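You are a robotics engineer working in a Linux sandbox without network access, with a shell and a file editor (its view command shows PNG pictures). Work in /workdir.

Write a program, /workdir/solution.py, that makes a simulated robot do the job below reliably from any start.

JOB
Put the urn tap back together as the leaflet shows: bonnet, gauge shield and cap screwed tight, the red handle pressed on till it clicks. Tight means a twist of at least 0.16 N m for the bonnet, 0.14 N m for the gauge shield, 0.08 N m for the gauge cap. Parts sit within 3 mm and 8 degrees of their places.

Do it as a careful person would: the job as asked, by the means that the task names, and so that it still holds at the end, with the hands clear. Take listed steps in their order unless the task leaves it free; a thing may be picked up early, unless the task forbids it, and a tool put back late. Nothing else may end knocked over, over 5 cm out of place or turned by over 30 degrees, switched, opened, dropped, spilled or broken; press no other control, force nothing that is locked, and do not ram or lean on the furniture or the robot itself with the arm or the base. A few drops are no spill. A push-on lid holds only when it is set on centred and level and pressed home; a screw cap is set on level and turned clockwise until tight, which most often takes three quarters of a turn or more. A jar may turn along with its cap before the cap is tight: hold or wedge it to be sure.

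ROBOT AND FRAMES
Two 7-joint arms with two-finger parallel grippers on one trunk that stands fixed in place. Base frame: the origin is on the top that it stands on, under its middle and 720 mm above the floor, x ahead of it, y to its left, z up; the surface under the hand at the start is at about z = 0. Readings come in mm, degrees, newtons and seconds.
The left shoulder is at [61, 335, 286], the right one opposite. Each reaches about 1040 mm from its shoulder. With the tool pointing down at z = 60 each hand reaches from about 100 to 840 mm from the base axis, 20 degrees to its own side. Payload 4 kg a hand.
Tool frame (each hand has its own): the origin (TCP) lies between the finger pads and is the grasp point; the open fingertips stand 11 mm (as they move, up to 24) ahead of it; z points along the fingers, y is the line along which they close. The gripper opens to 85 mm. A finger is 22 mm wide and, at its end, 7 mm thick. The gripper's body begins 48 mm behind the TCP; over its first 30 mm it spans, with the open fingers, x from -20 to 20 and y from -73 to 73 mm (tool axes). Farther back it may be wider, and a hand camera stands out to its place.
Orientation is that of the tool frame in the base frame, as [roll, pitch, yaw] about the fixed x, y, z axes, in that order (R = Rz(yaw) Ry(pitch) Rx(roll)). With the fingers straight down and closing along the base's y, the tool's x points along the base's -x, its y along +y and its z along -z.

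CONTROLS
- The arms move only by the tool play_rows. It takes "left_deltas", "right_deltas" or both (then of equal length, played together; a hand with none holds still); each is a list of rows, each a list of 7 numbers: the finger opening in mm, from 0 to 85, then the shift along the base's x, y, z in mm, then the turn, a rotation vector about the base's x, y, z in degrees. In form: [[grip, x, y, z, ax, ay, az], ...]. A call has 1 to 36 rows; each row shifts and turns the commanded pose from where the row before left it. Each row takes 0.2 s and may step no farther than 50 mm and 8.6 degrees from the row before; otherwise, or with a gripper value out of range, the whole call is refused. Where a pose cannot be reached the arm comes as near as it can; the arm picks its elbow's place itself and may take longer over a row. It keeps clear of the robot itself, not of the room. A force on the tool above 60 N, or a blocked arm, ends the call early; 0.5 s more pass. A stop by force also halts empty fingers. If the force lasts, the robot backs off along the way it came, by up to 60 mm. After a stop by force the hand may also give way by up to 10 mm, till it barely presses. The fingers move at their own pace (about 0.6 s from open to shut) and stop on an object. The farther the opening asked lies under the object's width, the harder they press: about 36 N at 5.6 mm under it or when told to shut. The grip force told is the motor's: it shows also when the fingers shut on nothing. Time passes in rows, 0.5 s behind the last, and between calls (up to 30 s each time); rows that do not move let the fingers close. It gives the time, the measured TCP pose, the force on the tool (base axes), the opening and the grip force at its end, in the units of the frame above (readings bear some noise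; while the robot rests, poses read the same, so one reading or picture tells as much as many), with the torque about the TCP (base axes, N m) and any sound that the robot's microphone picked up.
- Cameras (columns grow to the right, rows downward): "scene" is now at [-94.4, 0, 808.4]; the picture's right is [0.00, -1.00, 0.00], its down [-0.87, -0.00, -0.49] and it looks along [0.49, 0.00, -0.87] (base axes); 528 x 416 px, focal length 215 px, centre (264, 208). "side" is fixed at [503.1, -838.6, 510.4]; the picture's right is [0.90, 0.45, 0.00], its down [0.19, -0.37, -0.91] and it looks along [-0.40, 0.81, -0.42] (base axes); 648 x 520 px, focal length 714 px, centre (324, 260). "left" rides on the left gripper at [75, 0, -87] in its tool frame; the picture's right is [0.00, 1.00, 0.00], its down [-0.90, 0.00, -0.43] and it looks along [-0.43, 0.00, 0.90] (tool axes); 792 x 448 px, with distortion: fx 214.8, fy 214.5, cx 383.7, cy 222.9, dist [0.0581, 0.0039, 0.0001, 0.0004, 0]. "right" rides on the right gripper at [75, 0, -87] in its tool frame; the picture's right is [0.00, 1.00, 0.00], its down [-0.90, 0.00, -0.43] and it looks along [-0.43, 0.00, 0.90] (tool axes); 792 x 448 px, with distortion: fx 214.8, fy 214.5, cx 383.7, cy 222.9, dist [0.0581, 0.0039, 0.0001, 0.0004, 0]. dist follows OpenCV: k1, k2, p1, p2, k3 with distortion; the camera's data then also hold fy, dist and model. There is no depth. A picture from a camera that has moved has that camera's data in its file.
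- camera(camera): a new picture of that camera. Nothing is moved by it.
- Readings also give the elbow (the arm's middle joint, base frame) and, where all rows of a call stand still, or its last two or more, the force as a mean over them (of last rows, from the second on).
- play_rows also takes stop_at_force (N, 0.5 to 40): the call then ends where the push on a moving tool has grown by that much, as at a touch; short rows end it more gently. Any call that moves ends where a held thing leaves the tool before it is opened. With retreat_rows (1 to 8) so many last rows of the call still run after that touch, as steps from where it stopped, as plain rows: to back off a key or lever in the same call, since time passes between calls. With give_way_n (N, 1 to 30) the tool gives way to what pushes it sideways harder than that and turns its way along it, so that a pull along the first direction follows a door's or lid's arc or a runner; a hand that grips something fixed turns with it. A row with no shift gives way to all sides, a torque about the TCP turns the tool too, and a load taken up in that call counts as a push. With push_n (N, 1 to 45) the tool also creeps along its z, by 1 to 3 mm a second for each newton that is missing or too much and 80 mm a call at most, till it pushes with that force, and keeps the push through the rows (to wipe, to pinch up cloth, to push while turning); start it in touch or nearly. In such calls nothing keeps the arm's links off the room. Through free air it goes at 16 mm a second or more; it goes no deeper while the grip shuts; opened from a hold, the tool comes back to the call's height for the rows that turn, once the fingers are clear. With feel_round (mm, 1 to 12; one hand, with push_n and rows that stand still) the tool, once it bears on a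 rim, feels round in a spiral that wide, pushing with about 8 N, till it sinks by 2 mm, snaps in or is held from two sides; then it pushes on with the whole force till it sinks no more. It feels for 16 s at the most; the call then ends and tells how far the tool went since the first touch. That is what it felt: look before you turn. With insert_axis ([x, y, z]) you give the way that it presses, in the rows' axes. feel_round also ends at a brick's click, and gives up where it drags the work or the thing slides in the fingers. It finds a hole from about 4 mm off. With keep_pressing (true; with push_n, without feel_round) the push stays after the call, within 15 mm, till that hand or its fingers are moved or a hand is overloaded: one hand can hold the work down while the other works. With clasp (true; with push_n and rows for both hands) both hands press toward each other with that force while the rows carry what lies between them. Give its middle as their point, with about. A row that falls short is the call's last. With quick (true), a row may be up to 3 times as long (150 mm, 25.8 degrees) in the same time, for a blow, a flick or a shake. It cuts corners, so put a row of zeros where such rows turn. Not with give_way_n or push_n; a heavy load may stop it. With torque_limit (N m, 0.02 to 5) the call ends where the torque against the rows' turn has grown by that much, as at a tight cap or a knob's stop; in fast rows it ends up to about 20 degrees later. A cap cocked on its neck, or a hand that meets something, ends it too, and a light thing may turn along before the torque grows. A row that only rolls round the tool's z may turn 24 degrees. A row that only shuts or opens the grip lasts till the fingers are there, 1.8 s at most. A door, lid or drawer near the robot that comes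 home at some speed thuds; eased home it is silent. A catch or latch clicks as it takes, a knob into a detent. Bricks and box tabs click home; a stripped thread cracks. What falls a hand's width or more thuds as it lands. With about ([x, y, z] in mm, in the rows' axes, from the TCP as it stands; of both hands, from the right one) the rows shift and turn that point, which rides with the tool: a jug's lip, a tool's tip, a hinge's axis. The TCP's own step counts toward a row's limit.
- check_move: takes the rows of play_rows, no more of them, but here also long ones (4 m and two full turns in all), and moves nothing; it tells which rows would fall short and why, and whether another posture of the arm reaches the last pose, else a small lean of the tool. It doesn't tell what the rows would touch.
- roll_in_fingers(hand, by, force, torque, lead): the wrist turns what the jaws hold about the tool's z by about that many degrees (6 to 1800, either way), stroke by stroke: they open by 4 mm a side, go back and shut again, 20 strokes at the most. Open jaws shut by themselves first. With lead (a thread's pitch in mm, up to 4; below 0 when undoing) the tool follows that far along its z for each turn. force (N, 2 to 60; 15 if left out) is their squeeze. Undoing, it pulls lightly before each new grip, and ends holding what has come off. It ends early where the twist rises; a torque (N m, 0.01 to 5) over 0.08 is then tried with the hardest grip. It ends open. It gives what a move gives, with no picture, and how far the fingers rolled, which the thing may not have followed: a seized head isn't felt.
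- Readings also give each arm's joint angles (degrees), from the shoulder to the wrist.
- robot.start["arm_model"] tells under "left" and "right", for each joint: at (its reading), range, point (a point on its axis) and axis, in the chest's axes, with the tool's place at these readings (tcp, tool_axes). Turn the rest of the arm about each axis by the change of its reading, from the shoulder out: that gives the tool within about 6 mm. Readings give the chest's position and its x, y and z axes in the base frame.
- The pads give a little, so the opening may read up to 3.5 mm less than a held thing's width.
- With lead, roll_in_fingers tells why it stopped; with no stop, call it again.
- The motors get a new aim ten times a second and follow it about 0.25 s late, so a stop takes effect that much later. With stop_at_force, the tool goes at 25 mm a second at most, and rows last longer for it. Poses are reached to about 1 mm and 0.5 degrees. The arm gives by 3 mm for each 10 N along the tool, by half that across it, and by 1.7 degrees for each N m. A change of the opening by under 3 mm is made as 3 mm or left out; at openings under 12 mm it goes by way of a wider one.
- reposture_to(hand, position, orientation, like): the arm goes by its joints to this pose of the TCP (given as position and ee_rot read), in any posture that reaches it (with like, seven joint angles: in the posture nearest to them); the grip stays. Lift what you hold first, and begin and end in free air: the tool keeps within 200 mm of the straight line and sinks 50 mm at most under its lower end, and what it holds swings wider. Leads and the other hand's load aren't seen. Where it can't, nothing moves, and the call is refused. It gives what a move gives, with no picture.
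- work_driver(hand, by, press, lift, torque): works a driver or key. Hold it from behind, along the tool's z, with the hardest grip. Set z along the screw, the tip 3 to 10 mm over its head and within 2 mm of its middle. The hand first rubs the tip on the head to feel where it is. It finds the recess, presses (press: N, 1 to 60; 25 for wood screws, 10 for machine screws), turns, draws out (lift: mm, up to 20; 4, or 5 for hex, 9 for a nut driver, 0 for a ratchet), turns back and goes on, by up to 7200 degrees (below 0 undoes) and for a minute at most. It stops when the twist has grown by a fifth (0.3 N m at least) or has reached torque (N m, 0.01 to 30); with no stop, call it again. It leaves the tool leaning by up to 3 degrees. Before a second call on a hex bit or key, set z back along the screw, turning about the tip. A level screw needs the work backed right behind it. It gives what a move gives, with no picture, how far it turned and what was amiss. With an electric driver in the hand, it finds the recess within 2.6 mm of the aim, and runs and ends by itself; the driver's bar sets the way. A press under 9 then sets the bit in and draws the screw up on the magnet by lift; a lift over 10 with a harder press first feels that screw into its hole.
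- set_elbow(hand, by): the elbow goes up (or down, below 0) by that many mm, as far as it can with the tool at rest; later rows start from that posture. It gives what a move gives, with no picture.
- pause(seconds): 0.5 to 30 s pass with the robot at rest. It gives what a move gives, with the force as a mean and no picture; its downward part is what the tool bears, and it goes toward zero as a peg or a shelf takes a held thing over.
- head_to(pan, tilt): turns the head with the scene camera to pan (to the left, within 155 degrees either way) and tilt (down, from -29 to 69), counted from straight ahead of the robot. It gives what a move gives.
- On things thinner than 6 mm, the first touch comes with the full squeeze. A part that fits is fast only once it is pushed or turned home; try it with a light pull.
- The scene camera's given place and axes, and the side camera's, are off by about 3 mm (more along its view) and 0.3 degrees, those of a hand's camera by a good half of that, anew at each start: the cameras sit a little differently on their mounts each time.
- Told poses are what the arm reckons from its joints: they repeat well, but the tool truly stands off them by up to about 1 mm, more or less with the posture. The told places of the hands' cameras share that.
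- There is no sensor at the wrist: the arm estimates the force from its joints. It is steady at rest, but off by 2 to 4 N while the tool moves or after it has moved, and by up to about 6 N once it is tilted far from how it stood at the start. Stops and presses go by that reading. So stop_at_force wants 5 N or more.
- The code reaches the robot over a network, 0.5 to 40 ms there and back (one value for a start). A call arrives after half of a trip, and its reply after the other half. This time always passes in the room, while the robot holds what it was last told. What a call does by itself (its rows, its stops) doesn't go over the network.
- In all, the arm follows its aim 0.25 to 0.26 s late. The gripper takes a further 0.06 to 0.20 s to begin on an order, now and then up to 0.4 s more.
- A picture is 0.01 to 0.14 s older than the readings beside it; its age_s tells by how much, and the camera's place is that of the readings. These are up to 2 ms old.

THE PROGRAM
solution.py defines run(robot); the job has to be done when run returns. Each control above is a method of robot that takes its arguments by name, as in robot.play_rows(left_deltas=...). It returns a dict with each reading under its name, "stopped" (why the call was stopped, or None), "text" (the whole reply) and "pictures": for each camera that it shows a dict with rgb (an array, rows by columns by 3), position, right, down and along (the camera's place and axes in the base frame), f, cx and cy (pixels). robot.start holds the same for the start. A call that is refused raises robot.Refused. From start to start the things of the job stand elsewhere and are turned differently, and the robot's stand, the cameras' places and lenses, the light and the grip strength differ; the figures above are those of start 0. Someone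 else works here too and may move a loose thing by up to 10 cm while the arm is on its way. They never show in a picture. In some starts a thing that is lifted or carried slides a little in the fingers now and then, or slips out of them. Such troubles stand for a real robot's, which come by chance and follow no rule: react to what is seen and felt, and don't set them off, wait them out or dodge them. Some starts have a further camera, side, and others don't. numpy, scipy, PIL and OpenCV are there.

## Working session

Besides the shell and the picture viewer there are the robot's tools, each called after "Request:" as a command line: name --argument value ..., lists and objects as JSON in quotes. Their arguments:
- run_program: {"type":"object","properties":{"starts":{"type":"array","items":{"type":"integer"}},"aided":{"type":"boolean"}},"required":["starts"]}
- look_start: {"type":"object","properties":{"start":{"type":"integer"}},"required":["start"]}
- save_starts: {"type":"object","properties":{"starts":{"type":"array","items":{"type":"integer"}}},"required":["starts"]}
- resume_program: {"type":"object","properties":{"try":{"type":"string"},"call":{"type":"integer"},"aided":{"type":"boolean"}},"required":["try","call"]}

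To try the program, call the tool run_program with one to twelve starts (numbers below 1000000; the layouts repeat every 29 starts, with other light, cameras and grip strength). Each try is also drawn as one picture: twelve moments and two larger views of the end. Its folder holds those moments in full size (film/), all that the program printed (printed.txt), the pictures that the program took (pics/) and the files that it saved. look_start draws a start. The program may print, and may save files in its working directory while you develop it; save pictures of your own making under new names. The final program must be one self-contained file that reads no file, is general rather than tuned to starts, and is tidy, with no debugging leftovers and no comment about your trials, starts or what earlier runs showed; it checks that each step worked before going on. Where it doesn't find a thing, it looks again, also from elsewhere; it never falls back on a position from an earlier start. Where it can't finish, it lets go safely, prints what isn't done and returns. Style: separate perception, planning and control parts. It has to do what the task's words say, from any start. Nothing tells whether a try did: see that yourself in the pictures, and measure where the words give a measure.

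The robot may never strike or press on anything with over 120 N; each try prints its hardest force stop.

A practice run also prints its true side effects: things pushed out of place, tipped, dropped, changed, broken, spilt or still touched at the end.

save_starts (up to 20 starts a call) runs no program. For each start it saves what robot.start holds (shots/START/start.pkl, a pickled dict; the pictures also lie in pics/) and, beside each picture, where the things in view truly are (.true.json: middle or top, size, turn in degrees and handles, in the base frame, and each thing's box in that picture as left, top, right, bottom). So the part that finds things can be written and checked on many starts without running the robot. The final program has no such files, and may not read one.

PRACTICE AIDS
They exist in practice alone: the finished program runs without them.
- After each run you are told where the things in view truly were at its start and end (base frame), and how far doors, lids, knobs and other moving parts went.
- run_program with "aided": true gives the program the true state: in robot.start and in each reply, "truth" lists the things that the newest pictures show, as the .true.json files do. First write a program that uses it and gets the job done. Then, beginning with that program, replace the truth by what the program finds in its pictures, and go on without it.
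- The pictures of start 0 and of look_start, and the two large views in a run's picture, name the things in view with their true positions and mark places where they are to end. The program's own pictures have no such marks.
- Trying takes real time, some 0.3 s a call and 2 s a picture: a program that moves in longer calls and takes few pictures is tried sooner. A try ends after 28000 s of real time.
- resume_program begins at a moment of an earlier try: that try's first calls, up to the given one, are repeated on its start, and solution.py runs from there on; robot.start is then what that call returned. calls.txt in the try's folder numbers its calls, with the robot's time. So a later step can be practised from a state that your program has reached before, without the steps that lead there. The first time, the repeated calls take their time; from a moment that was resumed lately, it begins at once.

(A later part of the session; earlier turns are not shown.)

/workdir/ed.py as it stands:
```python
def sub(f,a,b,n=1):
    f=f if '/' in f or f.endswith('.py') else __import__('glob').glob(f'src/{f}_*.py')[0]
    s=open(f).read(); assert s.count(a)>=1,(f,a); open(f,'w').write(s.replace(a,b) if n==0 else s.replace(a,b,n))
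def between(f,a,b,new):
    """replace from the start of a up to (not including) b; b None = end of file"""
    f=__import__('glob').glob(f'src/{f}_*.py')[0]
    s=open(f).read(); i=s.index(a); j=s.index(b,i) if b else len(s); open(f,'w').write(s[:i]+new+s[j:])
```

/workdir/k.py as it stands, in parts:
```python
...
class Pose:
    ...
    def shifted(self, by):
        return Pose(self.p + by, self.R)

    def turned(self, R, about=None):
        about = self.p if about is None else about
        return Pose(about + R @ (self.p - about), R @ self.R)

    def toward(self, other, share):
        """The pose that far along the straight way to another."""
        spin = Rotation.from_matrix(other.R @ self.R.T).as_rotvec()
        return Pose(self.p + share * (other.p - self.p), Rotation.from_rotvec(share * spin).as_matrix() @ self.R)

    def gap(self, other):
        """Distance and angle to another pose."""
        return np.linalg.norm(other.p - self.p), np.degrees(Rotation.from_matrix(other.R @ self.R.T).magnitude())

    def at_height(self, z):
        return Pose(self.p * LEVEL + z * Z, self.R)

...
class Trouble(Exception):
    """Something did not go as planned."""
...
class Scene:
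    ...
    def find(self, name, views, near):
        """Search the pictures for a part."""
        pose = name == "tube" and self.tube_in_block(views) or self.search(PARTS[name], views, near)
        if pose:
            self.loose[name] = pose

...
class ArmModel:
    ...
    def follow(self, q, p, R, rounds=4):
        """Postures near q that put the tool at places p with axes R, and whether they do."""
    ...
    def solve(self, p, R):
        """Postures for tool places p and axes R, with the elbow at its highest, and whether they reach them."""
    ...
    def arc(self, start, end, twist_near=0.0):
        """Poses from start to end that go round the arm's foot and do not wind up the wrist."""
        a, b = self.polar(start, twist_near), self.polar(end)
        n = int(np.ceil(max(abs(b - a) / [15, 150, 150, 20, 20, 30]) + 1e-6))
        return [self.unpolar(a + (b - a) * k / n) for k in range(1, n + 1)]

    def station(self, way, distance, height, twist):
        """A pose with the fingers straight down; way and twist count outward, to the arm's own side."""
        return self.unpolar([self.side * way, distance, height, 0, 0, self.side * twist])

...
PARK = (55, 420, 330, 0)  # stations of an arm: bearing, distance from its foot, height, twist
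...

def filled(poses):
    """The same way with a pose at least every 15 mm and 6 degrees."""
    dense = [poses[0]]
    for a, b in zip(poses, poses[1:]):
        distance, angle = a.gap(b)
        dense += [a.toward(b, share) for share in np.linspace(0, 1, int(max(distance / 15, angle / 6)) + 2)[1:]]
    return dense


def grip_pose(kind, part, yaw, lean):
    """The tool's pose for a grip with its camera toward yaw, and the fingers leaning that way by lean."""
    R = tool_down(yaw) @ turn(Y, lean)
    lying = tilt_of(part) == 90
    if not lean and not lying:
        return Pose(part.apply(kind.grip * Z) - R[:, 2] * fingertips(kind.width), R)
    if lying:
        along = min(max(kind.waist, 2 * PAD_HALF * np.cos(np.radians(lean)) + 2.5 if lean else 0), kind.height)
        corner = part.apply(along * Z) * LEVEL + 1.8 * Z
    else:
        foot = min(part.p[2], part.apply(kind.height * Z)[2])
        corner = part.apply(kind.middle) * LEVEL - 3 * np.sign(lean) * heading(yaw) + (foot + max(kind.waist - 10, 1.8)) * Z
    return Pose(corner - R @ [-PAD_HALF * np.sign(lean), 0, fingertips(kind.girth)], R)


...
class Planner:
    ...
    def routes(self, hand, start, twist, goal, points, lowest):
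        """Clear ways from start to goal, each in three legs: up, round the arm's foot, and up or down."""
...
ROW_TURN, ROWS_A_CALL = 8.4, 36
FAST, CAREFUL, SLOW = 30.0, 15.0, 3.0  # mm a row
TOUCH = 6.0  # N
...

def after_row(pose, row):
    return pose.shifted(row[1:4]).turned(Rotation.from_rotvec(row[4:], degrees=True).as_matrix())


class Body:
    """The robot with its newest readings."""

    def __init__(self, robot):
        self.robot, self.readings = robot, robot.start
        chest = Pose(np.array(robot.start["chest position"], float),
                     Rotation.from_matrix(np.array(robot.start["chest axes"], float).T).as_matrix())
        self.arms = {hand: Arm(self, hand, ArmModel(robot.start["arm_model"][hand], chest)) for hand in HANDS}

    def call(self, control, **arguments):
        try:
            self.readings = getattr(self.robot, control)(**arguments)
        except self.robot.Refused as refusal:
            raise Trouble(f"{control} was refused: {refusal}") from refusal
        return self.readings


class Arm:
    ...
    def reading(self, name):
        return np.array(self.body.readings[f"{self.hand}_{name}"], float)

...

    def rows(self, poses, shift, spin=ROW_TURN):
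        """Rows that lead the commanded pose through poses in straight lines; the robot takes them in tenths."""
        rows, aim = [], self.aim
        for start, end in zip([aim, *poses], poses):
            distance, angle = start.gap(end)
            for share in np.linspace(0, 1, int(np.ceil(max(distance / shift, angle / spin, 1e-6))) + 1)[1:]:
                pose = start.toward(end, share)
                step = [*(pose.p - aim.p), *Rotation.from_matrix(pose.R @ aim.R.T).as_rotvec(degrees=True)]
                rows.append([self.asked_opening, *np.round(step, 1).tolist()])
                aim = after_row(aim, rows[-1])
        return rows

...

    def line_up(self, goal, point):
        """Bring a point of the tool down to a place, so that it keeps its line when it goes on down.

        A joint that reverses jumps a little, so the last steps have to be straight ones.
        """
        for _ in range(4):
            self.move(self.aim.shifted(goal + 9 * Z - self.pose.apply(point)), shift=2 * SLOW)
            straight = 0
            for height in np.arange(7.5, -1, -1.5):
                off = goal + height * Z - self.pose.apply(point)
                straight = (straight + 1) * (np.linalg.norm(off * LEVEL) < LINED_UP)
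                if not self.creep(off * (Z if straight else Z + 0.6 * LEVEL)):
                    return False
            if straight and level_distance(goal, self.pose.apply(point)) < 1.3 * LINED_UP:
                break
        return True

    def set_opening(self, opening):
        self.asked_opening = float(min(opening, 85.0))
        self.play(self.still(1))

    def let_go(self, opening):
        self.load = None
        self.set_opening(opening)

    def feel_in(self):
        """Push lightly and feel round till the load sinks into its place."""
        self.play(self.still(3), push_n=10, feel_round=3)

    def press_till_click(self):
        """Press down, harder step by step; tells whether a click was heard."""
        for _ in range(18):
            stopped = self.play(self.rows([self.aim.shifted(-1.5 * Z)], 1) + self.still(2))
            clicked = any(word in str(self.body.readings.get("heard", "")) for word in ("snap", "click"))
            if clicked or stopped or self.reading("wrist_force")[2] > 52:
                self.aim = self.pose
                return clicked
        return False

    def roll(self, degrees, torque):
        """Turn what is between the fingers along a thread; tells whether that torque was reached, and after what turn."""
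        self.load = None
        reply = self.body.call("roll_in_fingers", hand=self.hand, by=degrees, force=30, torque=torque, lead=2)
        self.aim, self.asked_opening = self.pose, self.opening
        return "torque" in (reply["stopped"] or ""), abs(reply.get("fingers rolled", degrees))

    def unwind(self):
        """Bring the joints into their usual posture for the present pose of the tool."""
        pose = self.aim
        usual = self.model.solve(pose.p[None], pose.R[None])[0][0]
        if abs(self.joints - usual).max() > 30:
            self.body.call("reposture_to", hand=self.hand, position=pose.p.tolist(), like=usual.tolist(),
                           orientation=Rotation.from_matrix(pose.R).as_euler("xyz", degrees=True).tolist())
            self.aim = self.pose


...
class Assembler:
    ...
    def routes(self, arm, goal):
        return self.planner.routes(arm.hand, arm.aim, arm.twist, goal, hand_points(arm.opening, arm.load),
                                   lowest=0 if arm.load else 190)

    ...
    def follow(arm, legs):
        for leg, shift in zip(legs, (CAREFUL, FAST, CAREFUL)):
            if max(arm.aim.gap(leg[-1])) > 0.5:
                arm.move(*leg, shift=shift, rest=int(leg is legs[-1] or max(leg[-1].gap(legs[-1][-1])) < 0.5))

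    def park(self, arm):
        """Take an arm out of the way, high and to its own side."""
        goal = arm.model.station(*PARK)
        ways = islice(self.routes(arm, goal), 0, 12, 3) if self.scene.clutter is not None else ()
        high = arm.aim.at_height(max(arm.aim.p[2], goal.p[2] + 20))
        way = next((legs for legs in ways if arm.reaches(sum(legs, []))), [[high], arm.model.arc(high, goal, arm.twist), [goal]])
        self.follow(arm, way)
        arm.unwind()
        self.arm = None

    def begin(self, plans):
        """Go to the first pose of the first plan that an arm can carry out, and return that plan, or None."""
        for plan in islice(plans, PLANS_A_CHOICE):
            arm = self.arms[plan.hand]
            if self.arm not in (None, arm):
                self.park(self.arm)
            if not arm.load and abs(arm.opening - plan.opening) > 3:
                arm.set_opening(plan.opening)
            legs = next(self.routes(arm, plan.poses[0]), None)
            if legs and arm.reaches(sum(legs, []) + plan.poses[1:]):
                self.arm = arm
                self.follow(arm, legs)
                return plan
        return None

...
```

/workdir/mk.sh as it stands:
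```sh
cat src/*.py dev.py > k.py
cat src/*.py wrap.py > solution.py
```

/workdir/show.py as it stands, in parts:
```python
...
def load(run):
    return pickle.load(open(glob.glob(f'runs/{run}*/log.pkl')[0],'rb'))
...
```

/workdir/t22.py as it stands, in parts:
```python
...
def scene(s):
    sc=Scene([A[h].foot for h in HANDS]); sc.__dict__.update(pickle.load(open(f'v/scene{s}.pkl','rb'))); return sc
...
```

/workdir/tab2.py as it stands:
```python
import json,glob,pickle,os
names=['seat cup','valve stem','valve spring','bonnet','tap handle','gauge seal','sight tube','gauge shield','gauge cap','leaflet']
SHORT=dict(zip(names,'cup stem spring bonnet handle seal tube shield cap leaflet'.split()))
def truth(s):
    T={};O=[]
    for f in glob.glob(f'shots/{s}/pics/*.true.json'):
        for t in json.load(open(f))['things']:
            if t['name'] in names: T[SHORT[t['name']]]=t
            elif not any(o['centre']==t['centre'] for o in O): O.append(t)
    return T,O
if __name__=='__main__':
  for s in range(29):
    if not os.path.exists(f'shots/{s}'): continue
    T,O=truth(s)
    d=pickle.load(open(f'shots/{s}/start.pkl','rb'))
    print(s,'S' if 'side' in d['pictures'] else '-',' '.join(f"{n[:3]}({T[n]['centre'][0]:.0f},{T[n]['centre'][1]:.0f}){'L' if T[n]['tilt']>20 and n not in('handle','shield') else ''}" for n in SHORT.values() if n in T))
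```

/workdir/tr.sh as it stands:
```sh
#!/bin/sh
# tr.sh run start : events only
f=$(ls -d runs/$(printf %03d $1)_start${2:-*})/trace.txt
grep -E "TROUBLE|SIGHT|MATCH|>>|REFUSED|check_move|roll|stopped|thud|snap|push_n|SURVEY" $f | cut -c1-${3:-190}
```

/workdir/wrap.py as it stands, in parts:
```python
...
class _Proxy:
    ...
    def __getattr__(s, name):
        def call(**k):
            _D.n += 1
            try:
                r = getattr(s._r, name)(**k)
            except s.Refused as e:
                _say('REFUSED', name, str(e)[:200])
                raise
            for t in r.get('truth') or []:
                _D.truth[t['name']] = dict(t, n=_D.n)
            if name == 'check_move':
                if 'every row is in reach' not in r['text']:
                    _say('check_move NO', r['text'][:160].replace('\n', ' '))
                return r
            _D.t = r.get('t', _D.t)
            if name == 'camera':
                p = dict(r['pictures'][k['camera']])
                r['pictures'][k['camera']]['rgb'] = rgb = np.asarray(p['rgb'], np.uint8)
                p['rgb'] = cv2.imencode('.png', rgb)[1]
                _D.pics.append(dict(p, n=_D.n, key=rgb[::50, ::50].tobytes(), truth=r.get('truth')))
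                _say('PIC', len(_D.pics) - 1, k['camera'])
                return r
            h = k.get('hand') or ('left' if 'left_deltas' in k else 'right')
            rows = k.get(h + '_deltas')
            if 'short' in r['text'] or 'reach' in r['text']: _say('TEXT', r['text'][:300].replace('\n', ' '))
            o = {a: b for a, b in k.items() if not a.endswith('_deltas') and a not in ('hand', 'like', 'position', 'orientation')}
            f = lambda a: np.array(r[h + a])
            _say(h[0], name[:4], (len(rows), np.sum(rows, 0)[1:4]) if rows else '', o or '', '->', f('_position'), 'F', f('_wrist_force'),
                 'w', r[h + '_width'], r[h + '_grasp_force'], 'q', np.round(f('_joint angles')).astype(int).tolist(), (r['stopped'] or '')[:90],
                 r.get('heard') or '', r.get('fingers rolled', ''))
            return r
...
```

Request:
run_program --starts '[0,1,7]' --aided true

```text
start 0: the program ran to its end; ended at 1394 s after 814 calls; force stops 0; side effects: none; picture: runs/032_start0/film.png
truly, at the start (base frame, mm): seat cup middle [189.0, -318.0, 11.0], turned 25.0 degrees; valve stem middle [200.0, 214.0, 26.0], turned -23.0 degrees; valve spring middle [101.0, -91.0, 8.0], turned -131.0 degrees; gauge seal middle [194.0, -164.0, 4.0], turned -141.0 degrees; sight tube middle [284.0, 138.0, 54.0], turned -91.0 degrees; bonnet middle [179.0, -99.0, 21.0], turned -130.0 degrees; tap handle middle [218.0, 79.0, 9.0], turned 73.0 degrees; gauge shield middle [403.0, 322.0, 14.0], turned -158.0 degrees; gauge cap middle [247.0, -179.0, 8.0], turned 151.0 degrees; leaflet middle [489.0, -24.0, 133.0], turned -91.0 degrees; wash jet middle [303.0, -375.0, 17.0], turned -91.0 degrees; spacer bush middle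 [371.0, -367.0, 8.0], turned -91.0 degrees; wash jet middle [258.0, -374.0, 17.0], turned -91.0 degrees; wash jet middle [302.0, -419.0, 17.0], turned -91.0 degrees; wash jet middle [257.0, -418.0, 17.0], turned -91.0 degrees; wash jet middle [213.0, -373.0, 17.0], turned -91.0 degrees
truly, at the end (base frame, mm): seat cup middle [265.0, 25.0, 69.0], turned 54.0 degrees; valve stem middle [265.0, 25.0, 92.0], turned -37.0 degrees; valve spring middle [266.0, 24.0, 92.0], turned -83.0 degrees; gauge seal middle [194.0, -164.0, 4.0], turned -141.0 degrees; sight tube middle [284.0, 138.0, 54.0], turned -91.0 degrees; bonnet middle [266.0, 24.0, 85.0], turned -166.0 degrees; tap handle middle [265.0, 25.0, 132.0], turned -90.0 degrees; gauge shield middle [403.0, 322.0, 14.0], turned -158.0 degrees; gauge cap middle [247.0, -179.0, 8.0], turned 151.0 degrees; wash arm middle [315.0, -672.0, 13.0], turned -91.0 degrees; folded blue t-shirt middle [195.0, 578.0, 31.0], turned -89.0 degrees; rinse arm middle [387.0, -673.0, 10.0], turned -91.0 degrees; leaflet middle [541.0, -674.0, 133.0], turned -91.0 degrees; folded blue t-shirt middle [196.0, 569.0, 10.0], turned -92.0 degrees; wash jet middle [302.0, -419.0, 17.0], turned -91.0 degrees; wash jet middle [257.0, -418.0, 17.0], turned -91.0 degrees
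tap handle: the hand fell short of where it was sent
tap handle: it is not to be seen
tap handle: it is not to be seen
tap handle: it is not to be seen
tap handle: it is not to be seen
tap handle: it is not to be seen
tap handle: it is not to be seen
tap handle: it is not to be seen
Not done: tap handle, gauge seal, sight tube, gauge shield, gauge cap
calls 814 t 1394.2 cpu 189

start 1: the program ran to its end; ended at 555 s after 350 calls; force stops 0; side effects: none; picture: runs/032_start1/film.png
truly, at the start (base frame, mm): seat cup middle [139.0, -278.0, 11.0], turned 48.0 degrees; valve stem middle [287.0, 371.0, 26.0], turned -9.0 degrees; valve spring middle [188.0, -254.0, 8.0], turned -48.0 degrees; gauge seal middle [108.0, -183.0, 4.0], turned -5.0 degrees; sight tube middle [269.0, 217.0, 54.0], turned -83.0 degrees; bonnet middle [168.0, 145.0, 21.0], turned 90.0 degrees; tap handle middle [143.0, 291.0, 9.0], turned -16.0 degrees; gauge shield middle [66.0, 89.0, 14.0], turned 133.0 degrees; gauge cap middle [291.0, -220.0, 8.0], turned 3.0 degrees; spacer bush middle [336.0, -332.0, 8.0], turned -91.0 degrees; leaflet middle [452.0, 6.0, 133.0], turned -93.0 degrees; wash jet middle [267.0, -339.0, 17.0], turned -91.0 degrees; wash jet middle [267.0, -383.0, 17.0], turned -91.0 degrees; wash jet middle [222.0, -339.0, 17.0], turned -91.0 degrees; thrust washer middle [335.0, -397.0, 3.0], turned -91.0 degrees; wash jet middle [222.0, -383.0, 17.0], turned -91.0 degrees
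truly, at the end (base frame, mm): seat cup middle [231.0, 59.0, 69.0], turned 180.0 degrees; valve stem middle [231.0, 59.0, 92.0], turned -11.0 degrees; valve spring middle [231.0, 59.0, 92.0], turned -65.0 degrees; gauge seal middle [108.0, -183.0, 4.0], turned -5.0 degrees; sight tube middle [269.0, 217.0, 54.0], turned -83.0 degrees; bonnet middle [230.0, 59.0, 85.0], turned 61.0 degrees; tap handle middle [143.0, 291.0, 9.0], turned -16.0 degrees; gauge shield middle [66.0, 89.0, 14.0], turned 133.0 degrees; gauge cap middle [291.0, -220.0, 8.0], turned 3.0 degrees; leaflet middle [506.0, -639.0, 133.0], turned -91.0 degrees; wash arm middle [280.0, -636.0, 13.0], turned -91.0 degrees; rinse arm middle [352.0, -637.0, 10.0], turned -91.0 degrees; folded blue t-shirt middle [160.0, 613.0, 31.0], turned -89.0 degrees; folded blue t-shirt middle [161.0, 604.0, 10.0], turned -92.0 degrees; clean-out stopper middle [260.0, -933.0, 17.0], turned -91.0 degrees; nozzle block middle [216.0, -911.0, 8.0], turned -91.0 degrees
seat cup: stopped in row 1 (left hand): the held thing left the tool; the commanded pose is now the measured one
valve spring: it has slid in the fingers
valve spring: it has slid in the fingers
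tap handle: no hand can get at it
tap handle: no hand can get at it
tap handle: no hand can get at it
tap handle: no hand can get at it
tap handle: no hand can get at it
tap handle: no hand can get at it
tap handle: no hand can get at it
tap handle: no hand can get at it
Not done: tap handle, gauge seal, sight tube, gauge shield, gauge cap
calls 350 t 555.3 cpu 39

start 7: the program ran to its end; ended at 17 s after 6 calls; force stops 0; side effects: none; picture: runs/032_start7/film.png
truly, at the start (base frame, mm): seat cup middle [141.0, -188.0, 11.0], turned -163.0 degrees; valve stem middle [104.0, -127.0, 26.0], turned 105.0 degrees; valve spring middle [305.0, -290.0, 8.0], turned 43.0 degrees; gauge seal middle [266.0, -320.0, 4.0], turned -133.0 degrees; sight tube middle [291.0, 144.0, 54.0], turned -64.0 degrees; bonnet middle [356.0, 200.0, 21.0], turned 63.0 degrees; tap handle middle [184.0, 133.0, 9.0], turned 179.0 degrees; gauge shield middle [33.0, 173.0, 14.0], turned 110.0 degrees; gauge cap middle [128.0, -266.0, 8.0], turned -104.0 degrees; leaflet middle [454.0, -76.0, 133.0], turned -91.0 degrees; spacer bush middle [336.0, -403.0, 8.0], turned -91.0 degrees; wash jet middle [268.0, -410.0, 17.0], turned -91.0 degrees; wash jet middle [267.0, -454.0, 17.0], turned -91.0 degrees; thrust washer middle [335.0, -468.0, 3.0], turned -91.0 degrees; wash jet middle [223.0, -409.0, 17.0], turned -91.0 degrees; wash jet middle [222.0, -453.0, 17.0], turned -91.0 degrees
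truly, at the end (base frame, mm): seat cup middle [141.0, -188.0, 11.0], turned -163.0 degrees; valve stem middle [104.0, -127.0, 26.0], turned 105.0 degrees; valve spring middle [305.0, -290.0, 8.0], turned 43.0 degrees; gauge seal middle [266.0, -320.0, 4.0], turned -133.0 degrees; sight tube middle [291.0, 144.0, 54.0], turned -64.0 degrees; bonnet middle [356.0, 200.0, 21.0], turned 63.0 degrees; tap handle middle [184.0, 133.0, 9.0], turned 179.0 degrees; gauge shield middle [33.0, 173.0, 14.0], turned 110.0 degrees; gauge cap middle [128.0, -266.0, 8.0], turned -104.0 degrees; leaflet middle [506.0, -710.0, 133.0], turned -91.0 degrees; rinse arm middle [352.0, -708.0, 10.0], turned -91.0 degrees; wash arm middle [280.0, -707.0, 13.0], turned -91.0 degrees; folded blue t-shirt middle [160.0, 542.0, 31.0], turned -89.0 degrees; wash jet middle [267.0, -454.0, 17.0], turned -91.0 degrees; thrust washer middle [335.0, -468.0, 3.0], turned -91.0 degrees; wash jet middle [222.0, -453.0, 17.0], turned -91.0 degrees
 ~~~~~~~~~~~~~~~~~~~~^^
  File "solution.py", line 1729, in run
    self.park(arm)
    ~~~~~~~~~^^^^^
  File "solution.py", line 1512, in park
    self.follow(arm, way)
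    ~~~~~~~~~~~^^^^^^^^^^
  File "solution.py", line 1504, in follow
    arm.move(*leg, shift=shift, rest=int(leg is legs[-1] or max(leg[-1].gap(legs[-1][-1])) < 0.5))
    ~~~~~~~~^^^^^^^^^^^^^^^^^^^^^^^^^^^^^^^^^^^^^^^^^^^^^^^^^^^^^^^^^^^^^^^^^^^^^^^^^^^^^^^^^^^^^^
  File "solution.py", line 1415, in move
    raise Trouble("the hand fell short of where it was sent")
<run_path>.Trouble: the hand fell short of where it was sent

calls 6 t 17.3 cpu 1
```

```bash
cd /workdir && head -8 runs/032_start7/trace.txt | cut -c1-420; echo; grep -B9 -m1 "TROUBLE" runs/032_start0/trace.txt | cut -c1-330; echo; grep -B3 -m1 "TROUBLE" runs/032_start1/trace.txt | cut -c1-230; for s in 0 1; do sh tr.sh 32 $s 170| grep -E "MATCH|SIGHT_LOAD.*slid [1-9]|stopped|check_move"|head -22; done
```

```text
  1    1.3 l play (3, array([ 0.,  0., 36.]))  -> [543.1  -8.4 349.8] F [ 0.9  0.8 -0.5] w 85.2 0.0 q [32, 42, -10, 37, 7, 101, 142]   
  2    8.2 l play (32, array([-242.2,  682.6,  -20. ]))  -> [300.6 673.7 330. ] F [0.4 0.5 0.8] w 85.2 0.0 q [-21, 18, 47, 86, -13, 82, 14]   
  3   11.0 l repo   -> [301.  674.4 329.9] F [1.1 0.6 0.6] w 85.2 0.0 q [-54, 15, 2, 84, 0, 80, 1]   
  4   11.9 r play (2, array([ 0.,  0., 30.]))  -> [ 372.6 -396.4  350.7] F [ 0.2  1.1 -1.2] w 85.2 0.0 q [-131, -39, -66, 96, -36, 100, -116]   
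  5   15.8 TEXT t: 15.8 left_position: [301.1, 674.3, 330.0] left_ee_rot: [-179.9, -0.1, 55.0] left_wrist_force: [1.1, 0.7, 0.6] left_moment: [-0.22, 0.27, -0.06] left_width: 85.2 left_grasp_force: 0.1 left_joint angles: [-53.9, 15.1, 1.7, 84.6, -0.4, 80.3, 0.6] left_elbow: [120.1, 422.1, 692.0] right_position: [33
  5   15.8 r play (19, array([ -71.2, -278. ,  -20. ]))  -> [ 338.  -612.3  335. ] F [-0.5  2.5  1.9] w 85.2 0.1 q [-175, -36, -87, 87, -36, 94, 3]   
  6   17.3 r play (5, array([0., 0., 0.]))  -> [ 337.9 -612.2  335. ] F [-0.5  2.5  1.8] w 85.2 0.0 q [-175, -36, -87, 87, -36, 94, 3]   
  6   17.3 Traceback (most recent call last):

309  557.2 r play (4, array([ 0. ,  0. , -1.5]))  -> [266.2  24.8 150.6] F [ 0.8 -0.2  6.2] w 10.1 35.8 q [45, 26, -19, 107, 10, 49, 20]   
310  558.6 r play (4, array([ 0. ,  0. , -1.5]))  -> [266.7  24.9 150.3] F [ 0.4 -0.4  8.5] w 10.1 36.4 q [45, 26, -19, 107, 10, 49, 20]   
311  559.9 r play (4, array([ 0. ,  0. , -1.5]))  -> [266.1  25.5 150.1] F [ 0.8 -0.7 10.6] w 10.1 35.7 q [46, 26, -19, 107, 10, 49, 20]   
312  561.2 r play (4, array([ 0. ,  0. , -1.5]))  -> [266.5  25.6 149.9] F [-0.1 -1.4 12.7] w 10.1 35.8 q [46, 26, -19, 107, 10, 49, 20]   
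313  562.6 r play (4, array([ 0. ,  0. , -1.5]))  -> [266.4  25.3 150.8] F [-1.7 -2.2 19. ] w 10.1 35.9 q [46, 26, -19, 106, 10, 49, 20]  snap 
314  564.0 r play (1, array([0., 0., 0.]))  -> [266.2  25.  150.8] F [ 0.1 -0.3  0.1] w 19.4 0.0 q [45, 26, -19, 106, 10, 49, 20]   
314  564.0 >> inspect 
315  565.5 r play (5, array([ 0. ,  0. , 54.1]))  -> [266.   23.7 196.4] F [ 0.1  1.  -0.7] w 19.4 0.1 q [44, 22, -20, 102, 8, 57, 22]   
316  567.1 r play (5, array([0., 0., 0.]))  -> [265.9  23.8 196.4] F [ 0.1  0.9 -0.6] w 19.4 0.1 q [44, 22, -20, 102, 8, 57, 22]   
316  567.1 !! TROUBLE in inspect the hand fell short of where it was sent

 45   96.4 l play (15, array([-15.9, -27.6, -31.8])) {'stop_at_force': 6.0} -> [ 145.7 -266.7   31.1] F [0.3 0.7 0.6] w 34.8 0.1 q [36, 65, -46, 104, 2, 0, 66]   
 46   97.3 l play (1, array([0., 0., 0.]))  -> [ 145.7 -266.7   31.2] F [0.  0.8 0.8] w 18.5 11.4 q [36, 65, -46, 104, 2, 0, 66]   
 47   98.1 l play (1, array([0., 0., 4.]))  -> [ 145.7 -266.5   35.4] F [ 0.1  0.1 -1.2] w 19.2 4.8 q [36, 64, -46, 104, 2, 0, 66] stopped in row 1 (left hand): the held thing left the tool; the commanded pose is now the   
 47   98.1 !! TROUBLE in take stopped in row 1 (left hand): the held thing left the tool; the commanded pose is now the measured one
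 77  125.5 MATCH score 0.75 col 0.68 off [-0.1 -0.1  0. ] | [265.8  23.1  69.3] tilt 1 yaw -91 TRUE [266.0, 23.0, 69.0] tilt 0 (n77)
132  195.7 MATCH score 0.62 col 0.66 off [ 0.4 -0.3  0.6] | [265.7  22.9  92.6] tilt 1 yaw -91 TRUE [266.0, 23.0, 92.0] tilt 0 (n132)
170  250.2 MATCH score 0.50 col 0.31 off [-0.2 -1.   0.3] | [265.5  22.7  92. ] tilt 1 yaw -91 TRUE [266.0, 24.0, 92.0] tilt 0 (n170)
201  286.0 l play (3, array([ 0. ,  0. , -6.4])) {'stop_at_force': 6.0} -> [265.5  24.1 101.1] F [0.5 0.2 0.9] w 39.6 31.0 q [29, 31, -37, 117, 28, 40, -23] stopped in ro
211  399.6 MATCH score 0.82 col 0.64 off [ 0.2 -0.  -1.1] | [266.1  23.4  84.6] tilt 0 yaw -91 TRUE [266.0, 24.0, 85.0] tilt 0 (n211)
229  435.1 E31 SIGHT_LOAD 0.3s handle slid 1.6 held [12.6  0.1  4.9] ax [-27.6  -0.   50.2] | [187.2  88.3  40.6] tilt 101 yaw -17 TRUE [186.0, 88.0, 42.0] tilt 99 (n229)
 47   98.1 l play (1, array([0., 0., 4.]))  -> [ 145.7 -266.5   35.4] F [ 0.1  0.1 -1.2] w 19.2 4.8 q [36, 64, -46, 104, 2, 0, 66] stopped in row 1 (left hand): the held 
 47   98.1 !! TROUBLE in take stopped in row 1 (left hand): the held thing left the tool; the commanded pose is now the measured one
 47   98.1 !! TROUBLE in assemble stopped in row 1 (left hand): the held thing left the tool; the commanded pose is now the measured one
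 54  109.5 E4 SIGHT_LOAD 0.1s cup slid 2.5 held [-13.8  -0.   32.7] ax [ 39.2  -0.  -41.8] | [ 200.4 -139.5   43.7] tilt 2 yaw 120 TRUE [201.0, -140.0, 41.0] tilt 0 (n54)
 69  130.7 l play (1, array([0., 0., 0.]))  -> [ 200.5 -139.5   38.8] F [-0.4 -0.1  1.7] w 19.5 3.4 q [49, 51, -40, 96, 41, 49, -32] stopped in row 1 (left hand): the hel
101  157.4 MATCH score 0.75 col 0.66 off [ 0.8 -0.   0.2] | [231.2  59.7  69.2] tilt 0 yaw -91 TRUE [231.0, 59.0, 69.0] tilt 0 (n101)
152  216.3 E21 SIGHT_LOAD 0.1s stem slid 1.5 held [-0.9  0.  53.8] ax [  1.7  -0.  -57.3] | [231.5  60.   93.5] tilt 2 yaw -0 TRUE [232.0, 59.0, 93.0] tilt 0 (n152)
158  220.3 MATCH score 0.70 col 0.55 off [ 1.1 -0.3  0.4] | [231.2  59.6  92.5] tilt 1 yaw -91 TRUE [232.0, 59.0, 92.0] tilt 0 (n158)
188  256.3 E28 SIGHT_LOAD 0.0s spring slid 3.5 held [ 0.1  0.  31.8] ax [ -1.5   0.  -57.3] | [231.9  59.6  90.2] tilt 2 yaw 14 TRUE [232.0, 59.0, 93.0] tilt 0 (n188)
190  257.8 E29 SIGHT_LOAD 0.1s spring slid 3.9 held [-0.1  0.1 28.1] ax [  0.4   0.  -57.3] | [231.1  59.6 139.3] tilt 0 yaw 14 TRUE [231.0, 59.0, 139.0] tilt 0 (n190)
228  302.1 E36 SIGHT_LOAD 0.1s spring slid 3.6 held [ 0.4  0.  32.2] ax [ -2.1  -0.  -57.3] | [231.4  60.1  89.9] tilt 2 yaw -2 TRUE [232.0, 59.0, 93.0] tilt 0 (n228)
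235  309.8 E38 SIGHT_LOAD 0.1s spring slid 3.4 held [ 0.2  0.1 28.9] ax [ -1.7   0.  -57.3] | [ 259.8 -139.6   46.1] tilt 0 yaw -1 TRUE [260.0, -140.0, 46.0] tilt 2 (n235
281  356.7 MATCH score 0.68 col 0.36 off [ 2.1 -1.5  2.1] | [232.   58.3  93.3] tilt 2 yaw -91 TRUE [232.0, 58.0, 92.0] tilt 0 (n281)
322  413.7 r play (2, array([ 0.,  0., -6.])) {'stop_at_force': 6.0} -> [230.   59.3 100.4] F [-0.4 -0.8  1.8] w 40.8 38.4 q [43, 36, -34, 107, 28, 45, -32] stopped in ro
332  527.5 MATCH score 0.69 col 0.80 off [-0.5  0.3 -0.4] | [229.9  59.6  84.8] tilt 1 yaw -91 TRUE [230.0, 59.0, 85.0] tilt 0 (n332)
```

```bash
cd /workdir && python3 - <<'EOF'
from ed import *
between('m','def after_row','class Body','''def after_row(pose, row):
    return pose.shifted(row[1:4]).turned(Rotation.from_rotvec(row[4:], degrees=True).as_matrix())


''')
between('m','    def rows(self','    def line_up','''    def rows(self, poses):
        """Rows that lead the commanded pose to one pose each; the robot takes them in tenths."""
        rows, aim = [], self.aim
        for pose in poses:
            step = [*(pose.p - aim.p), *Rotation.from_matrix(pose.R @ aim.R.T).as_rotvec(degrees=True)]
            rows.append([self.asked_opening, *np.round(step, 1).tolist()])
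            aim = after_row(aim, rows[-1])
        return rows

    def steps(self, poses, shift, spin=ROW_TURN):
        return filled([self.aim, *poses], shift, spin)[1:]

    def reaches(self, poses):
        """Whether the robot says that it can take the tool through these poses."""
        try:
            reply = self.body.robot.check_move(**{f"{self.hand}_deltas": self.rows(self.steps(poses, 4000, 90))})
        except self.body.robot.Refused:
            return False
        return "every row is in reach" in reply["text"]

    def play(self, poses, **options):
        """Lead the tool through poses, one a row; tells why it was stopped, if so."""
        false_alarms = 0
        while poses:
            rows = self.rows(poses[:ROWS_A_CALL])
            stopped = self.body.call("play_rows", **{f"{self.hand}_deltas": rows}, **options)["stopped"]
            self.aim = self.pose if stopped else reduce(after_row, rows, self.aim)
            if self.load and not self.holds:
                self.load = None
                raise Trouble("it has slipped out of the fingers")
            if not stopped:
                poses = poses[ROWS_A_CALL:]
            elif "left the tool" in stopped and false_alarms < 3:  # a soft part has given a little
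                false_alarms += 1
                poses = self.steps(poses[np.argmin([sum(self.aim.gap(pose)) for pose in poses]):], FAST + 1)
            else:
                return stopped
        return None

    def move(self, *poses, shift=CAREFUL, rest=0):
        """Go through poses in free air."""
        for steps in (self.steps(poses, shift) + [poses[-1]] * rest, [poses[-1]] * 5):
            if stopped := self.play(steps):
                raise Trouble(stopped)
            distance, angle = self.pose.gap(poses[-1])
            if distance < 3 and angle < 2:
                return
        self.play(self.steps([self.pose], CAREFUL))
        raise Trouble("the hand fell short of where it was sent")

    def creep(self, by):
        """Shift the tool slowly; tells whether it got there without touching anything."""
        return not self.play(self.steps([self.aim.shifted(by)], SLOW), stop_at_force=TOUCH)

''')
between('m','    def set_opening','    def roll(','''    def set_opening(self, opening):
        self.asked_opening = float(min(opening, 85.0))
        self.play([self.aim])

    def let_go(self, opening):
        self.load = None
        self.set_opening(opening)

    def feel_in(self):
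        """Push lightly and feel round till the load sinks into its place."""
        self.play([self.aim] * 3, push_n=10, feel_round=3)
        self.aim = self.pose

    def press_till_click(self):
        """Press down, harder step by step, and ease off again; tells whether a click was heard."""
        for _ in range(18):
            stopped = self.play([self.aim.shifted(-depth * Z) for depth in (0.8, 1.5, 1.5, 1.5)])
            clicked = any(word in str(self.body.readings.get("heard", "")) for word in ("snap", "click"))
            if clicked or stopped or self.reading("wrist_force")[2] > 50:
                break
        self.play(self.steps([self.aim.at_height(self.pose.p[2])], SLOW))
        return clicked

''')
between('m','    def unwind(',None,'''    def usual_posture(self, pose):
        return self.model.solve(pose.p[None], pose.R[None])[0][0]

    def reposture(self, pose):
        """Go by the joints to a pose, and into the usual posture for it."""
        self.body.call("reposture_to", hand=self.hand, position=pose.p.tolist(), like=self.usual_posture(pose).tolist(),
                       orientation=Rotation.from_matrix(pose.R).as_euler("xyz", degrees=True).tolist())
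        self.aim = self.pose
''')
between('i','def filled(','def grip_pose','''def filled(poses, shift=15.0, spin=6.0):
    """The same way in steps of at most this shift and spin."""
    dense = [poses[0]]
    for a, b in zip(poses, poses[1:]):
        distance, angle = a.gap(b)
        dense += [a.toward(b, share) for share in np.linspace(0, 1, int(max(distance / shift, angle / spin) - 0.01) + 2)[1:]]
    return dense


''')
between('p','    def park(self','    def begin(self','''    def park(self, arm):
        """Take an arm out of the way, high and to its own side."""
        goal = arm.model.station(*PARK)
        high = arm.aim.at_height(max(arm.aim.p[2], goal.p[2] + 40))
        ways = [*islice(self.routes(arm, goal), 0, 12, 3)] if self.scene.clutter is not None else []
        ways.append([[high], arm.model.arc(high, goal, arm.twist), [goal]])
        if legs := next((legs for legs in ways if arm.reaches(sum(legs, []))), None):
            self.follow(arm, legs)
        else:
            arm.move(high)
            arm.reposture(goal.at_height(high.p[2]))
        if abs(arm.joints - arm.usual_posture(arm.aim)).max() > 30:
            arm.reposture(arm.aim)
        self.arm = None

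''')
sub('wrap.py',"r['text'][:300]","r['text'][r['text'].find('head pan'):][:400]")
EOF
sh mk.sh; python3 -c "
import pickle;d=pickle.load(open('tapfit.pkl','rb'));print(type(d),len(d),list(d.items())[:3] if isinstance(d,dict) else d[:3])"; python3 - <<'EOF'
from tab2 import truth
for s in (1,5):
    T,O=truth(s); print(T['handle'],T['shield'],T['leaflet'],T['tube']); print([(o['name'],o['centre'],o['size'],o['yaw']) for o in O if o['name'] not in('wash jet',)])
EOF
```

```text
<class 'numpy.ndarray'> 67 [265.89807012  23.32718161 -90.82565868]
{'name': 'tap handle', 'centre': [143.0, 291.0, 9.0], 'size': [21.0, 20.0, 50.0], 'yaw': -16.0, 'tilt': 99, 'foot_top_z': [-5.0, 23.0], 'box': [481, -7, 524, 26]} {'name': 'gauge shield', 'centre': [66.0, 89.0, 14.0], 'size': [32.0, 32.0, 96.0], 'yaw': 133.0, 'tilt': 93, 'foot_top_z': [-4.0, 32.0]} {'name': 'leaflet', 'centre': [452.0, 6.0, 133.0], 'size': [420.0, 193.0, 265.0], 'yaw': -93.0, 'tilt': 0, 'foot_top_z': [0.0, 265.0], 'box': [92, 148, 461, 336]} {'name': 'sight tube', 'centre': [269.0, 217.0, 54.0], 'size': [14.0, 14.0, 100.0], 'yaw': -83.0, 'tilt': 0, 'foot_top_z': [4.0, 104.0], 'box': [436, 102, 461, 115]}
[('spacer bush', [336.0, -332.0, 8.0], [24.0, 24.0, 16.0], -91.0), ('thrust washer', [335.0, -397.0, 3.0], [34.0, 34.0, 6.0], -91.0)]
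{'name': 'tap handle', 'centre': [83.0, 202.0, 9.0], 'size': [21.0, 20.0, 50.0], 'yaw': -11.0, 'tilt': 99, 'foot_top_z': [-5.0, 23.0]} {'name': 'gauge shield', 'centre': [196.0, 281.0, 14.0], 'size': [32.0, 32.0, 96.0], 'yaw': -45.0, 'tilt': 93, 'foot_top_z': [-4.0, 32.0], 'box': [446, -21, 486, 14]} {'name': 'leaflet', 'centre': [453.0, 11.0, 133.0], 'size': [420.0, 193.0, 265.0], 'yaw': -91.0, 'tilt': 0, 'foot_top_z': [0.0, 265.0], 'box': [-124, 90, 456, 339]} {'name': 'sight tube', 'centre': [255.0, 156.0, 54.0], 'size': [14.0, 14.0, 100.0], 'yaw': -99.0, 'tilt': 0, 'foot_top_z': [4.0, 104.0], 'box': [374, -12, 389, 39]}
[('draining block', [259.0, 181.0, 9.0], [100.0, 40.0, 18.0], -99.0), ('spacer bush', [335.0, -332.0, 8.0], [24.0, 24.0, 16.0], -91.0), ('thrust washer', [335.0, -397.0, 3.0], [34.0, 34.0, 6.0], -91.0)]
```

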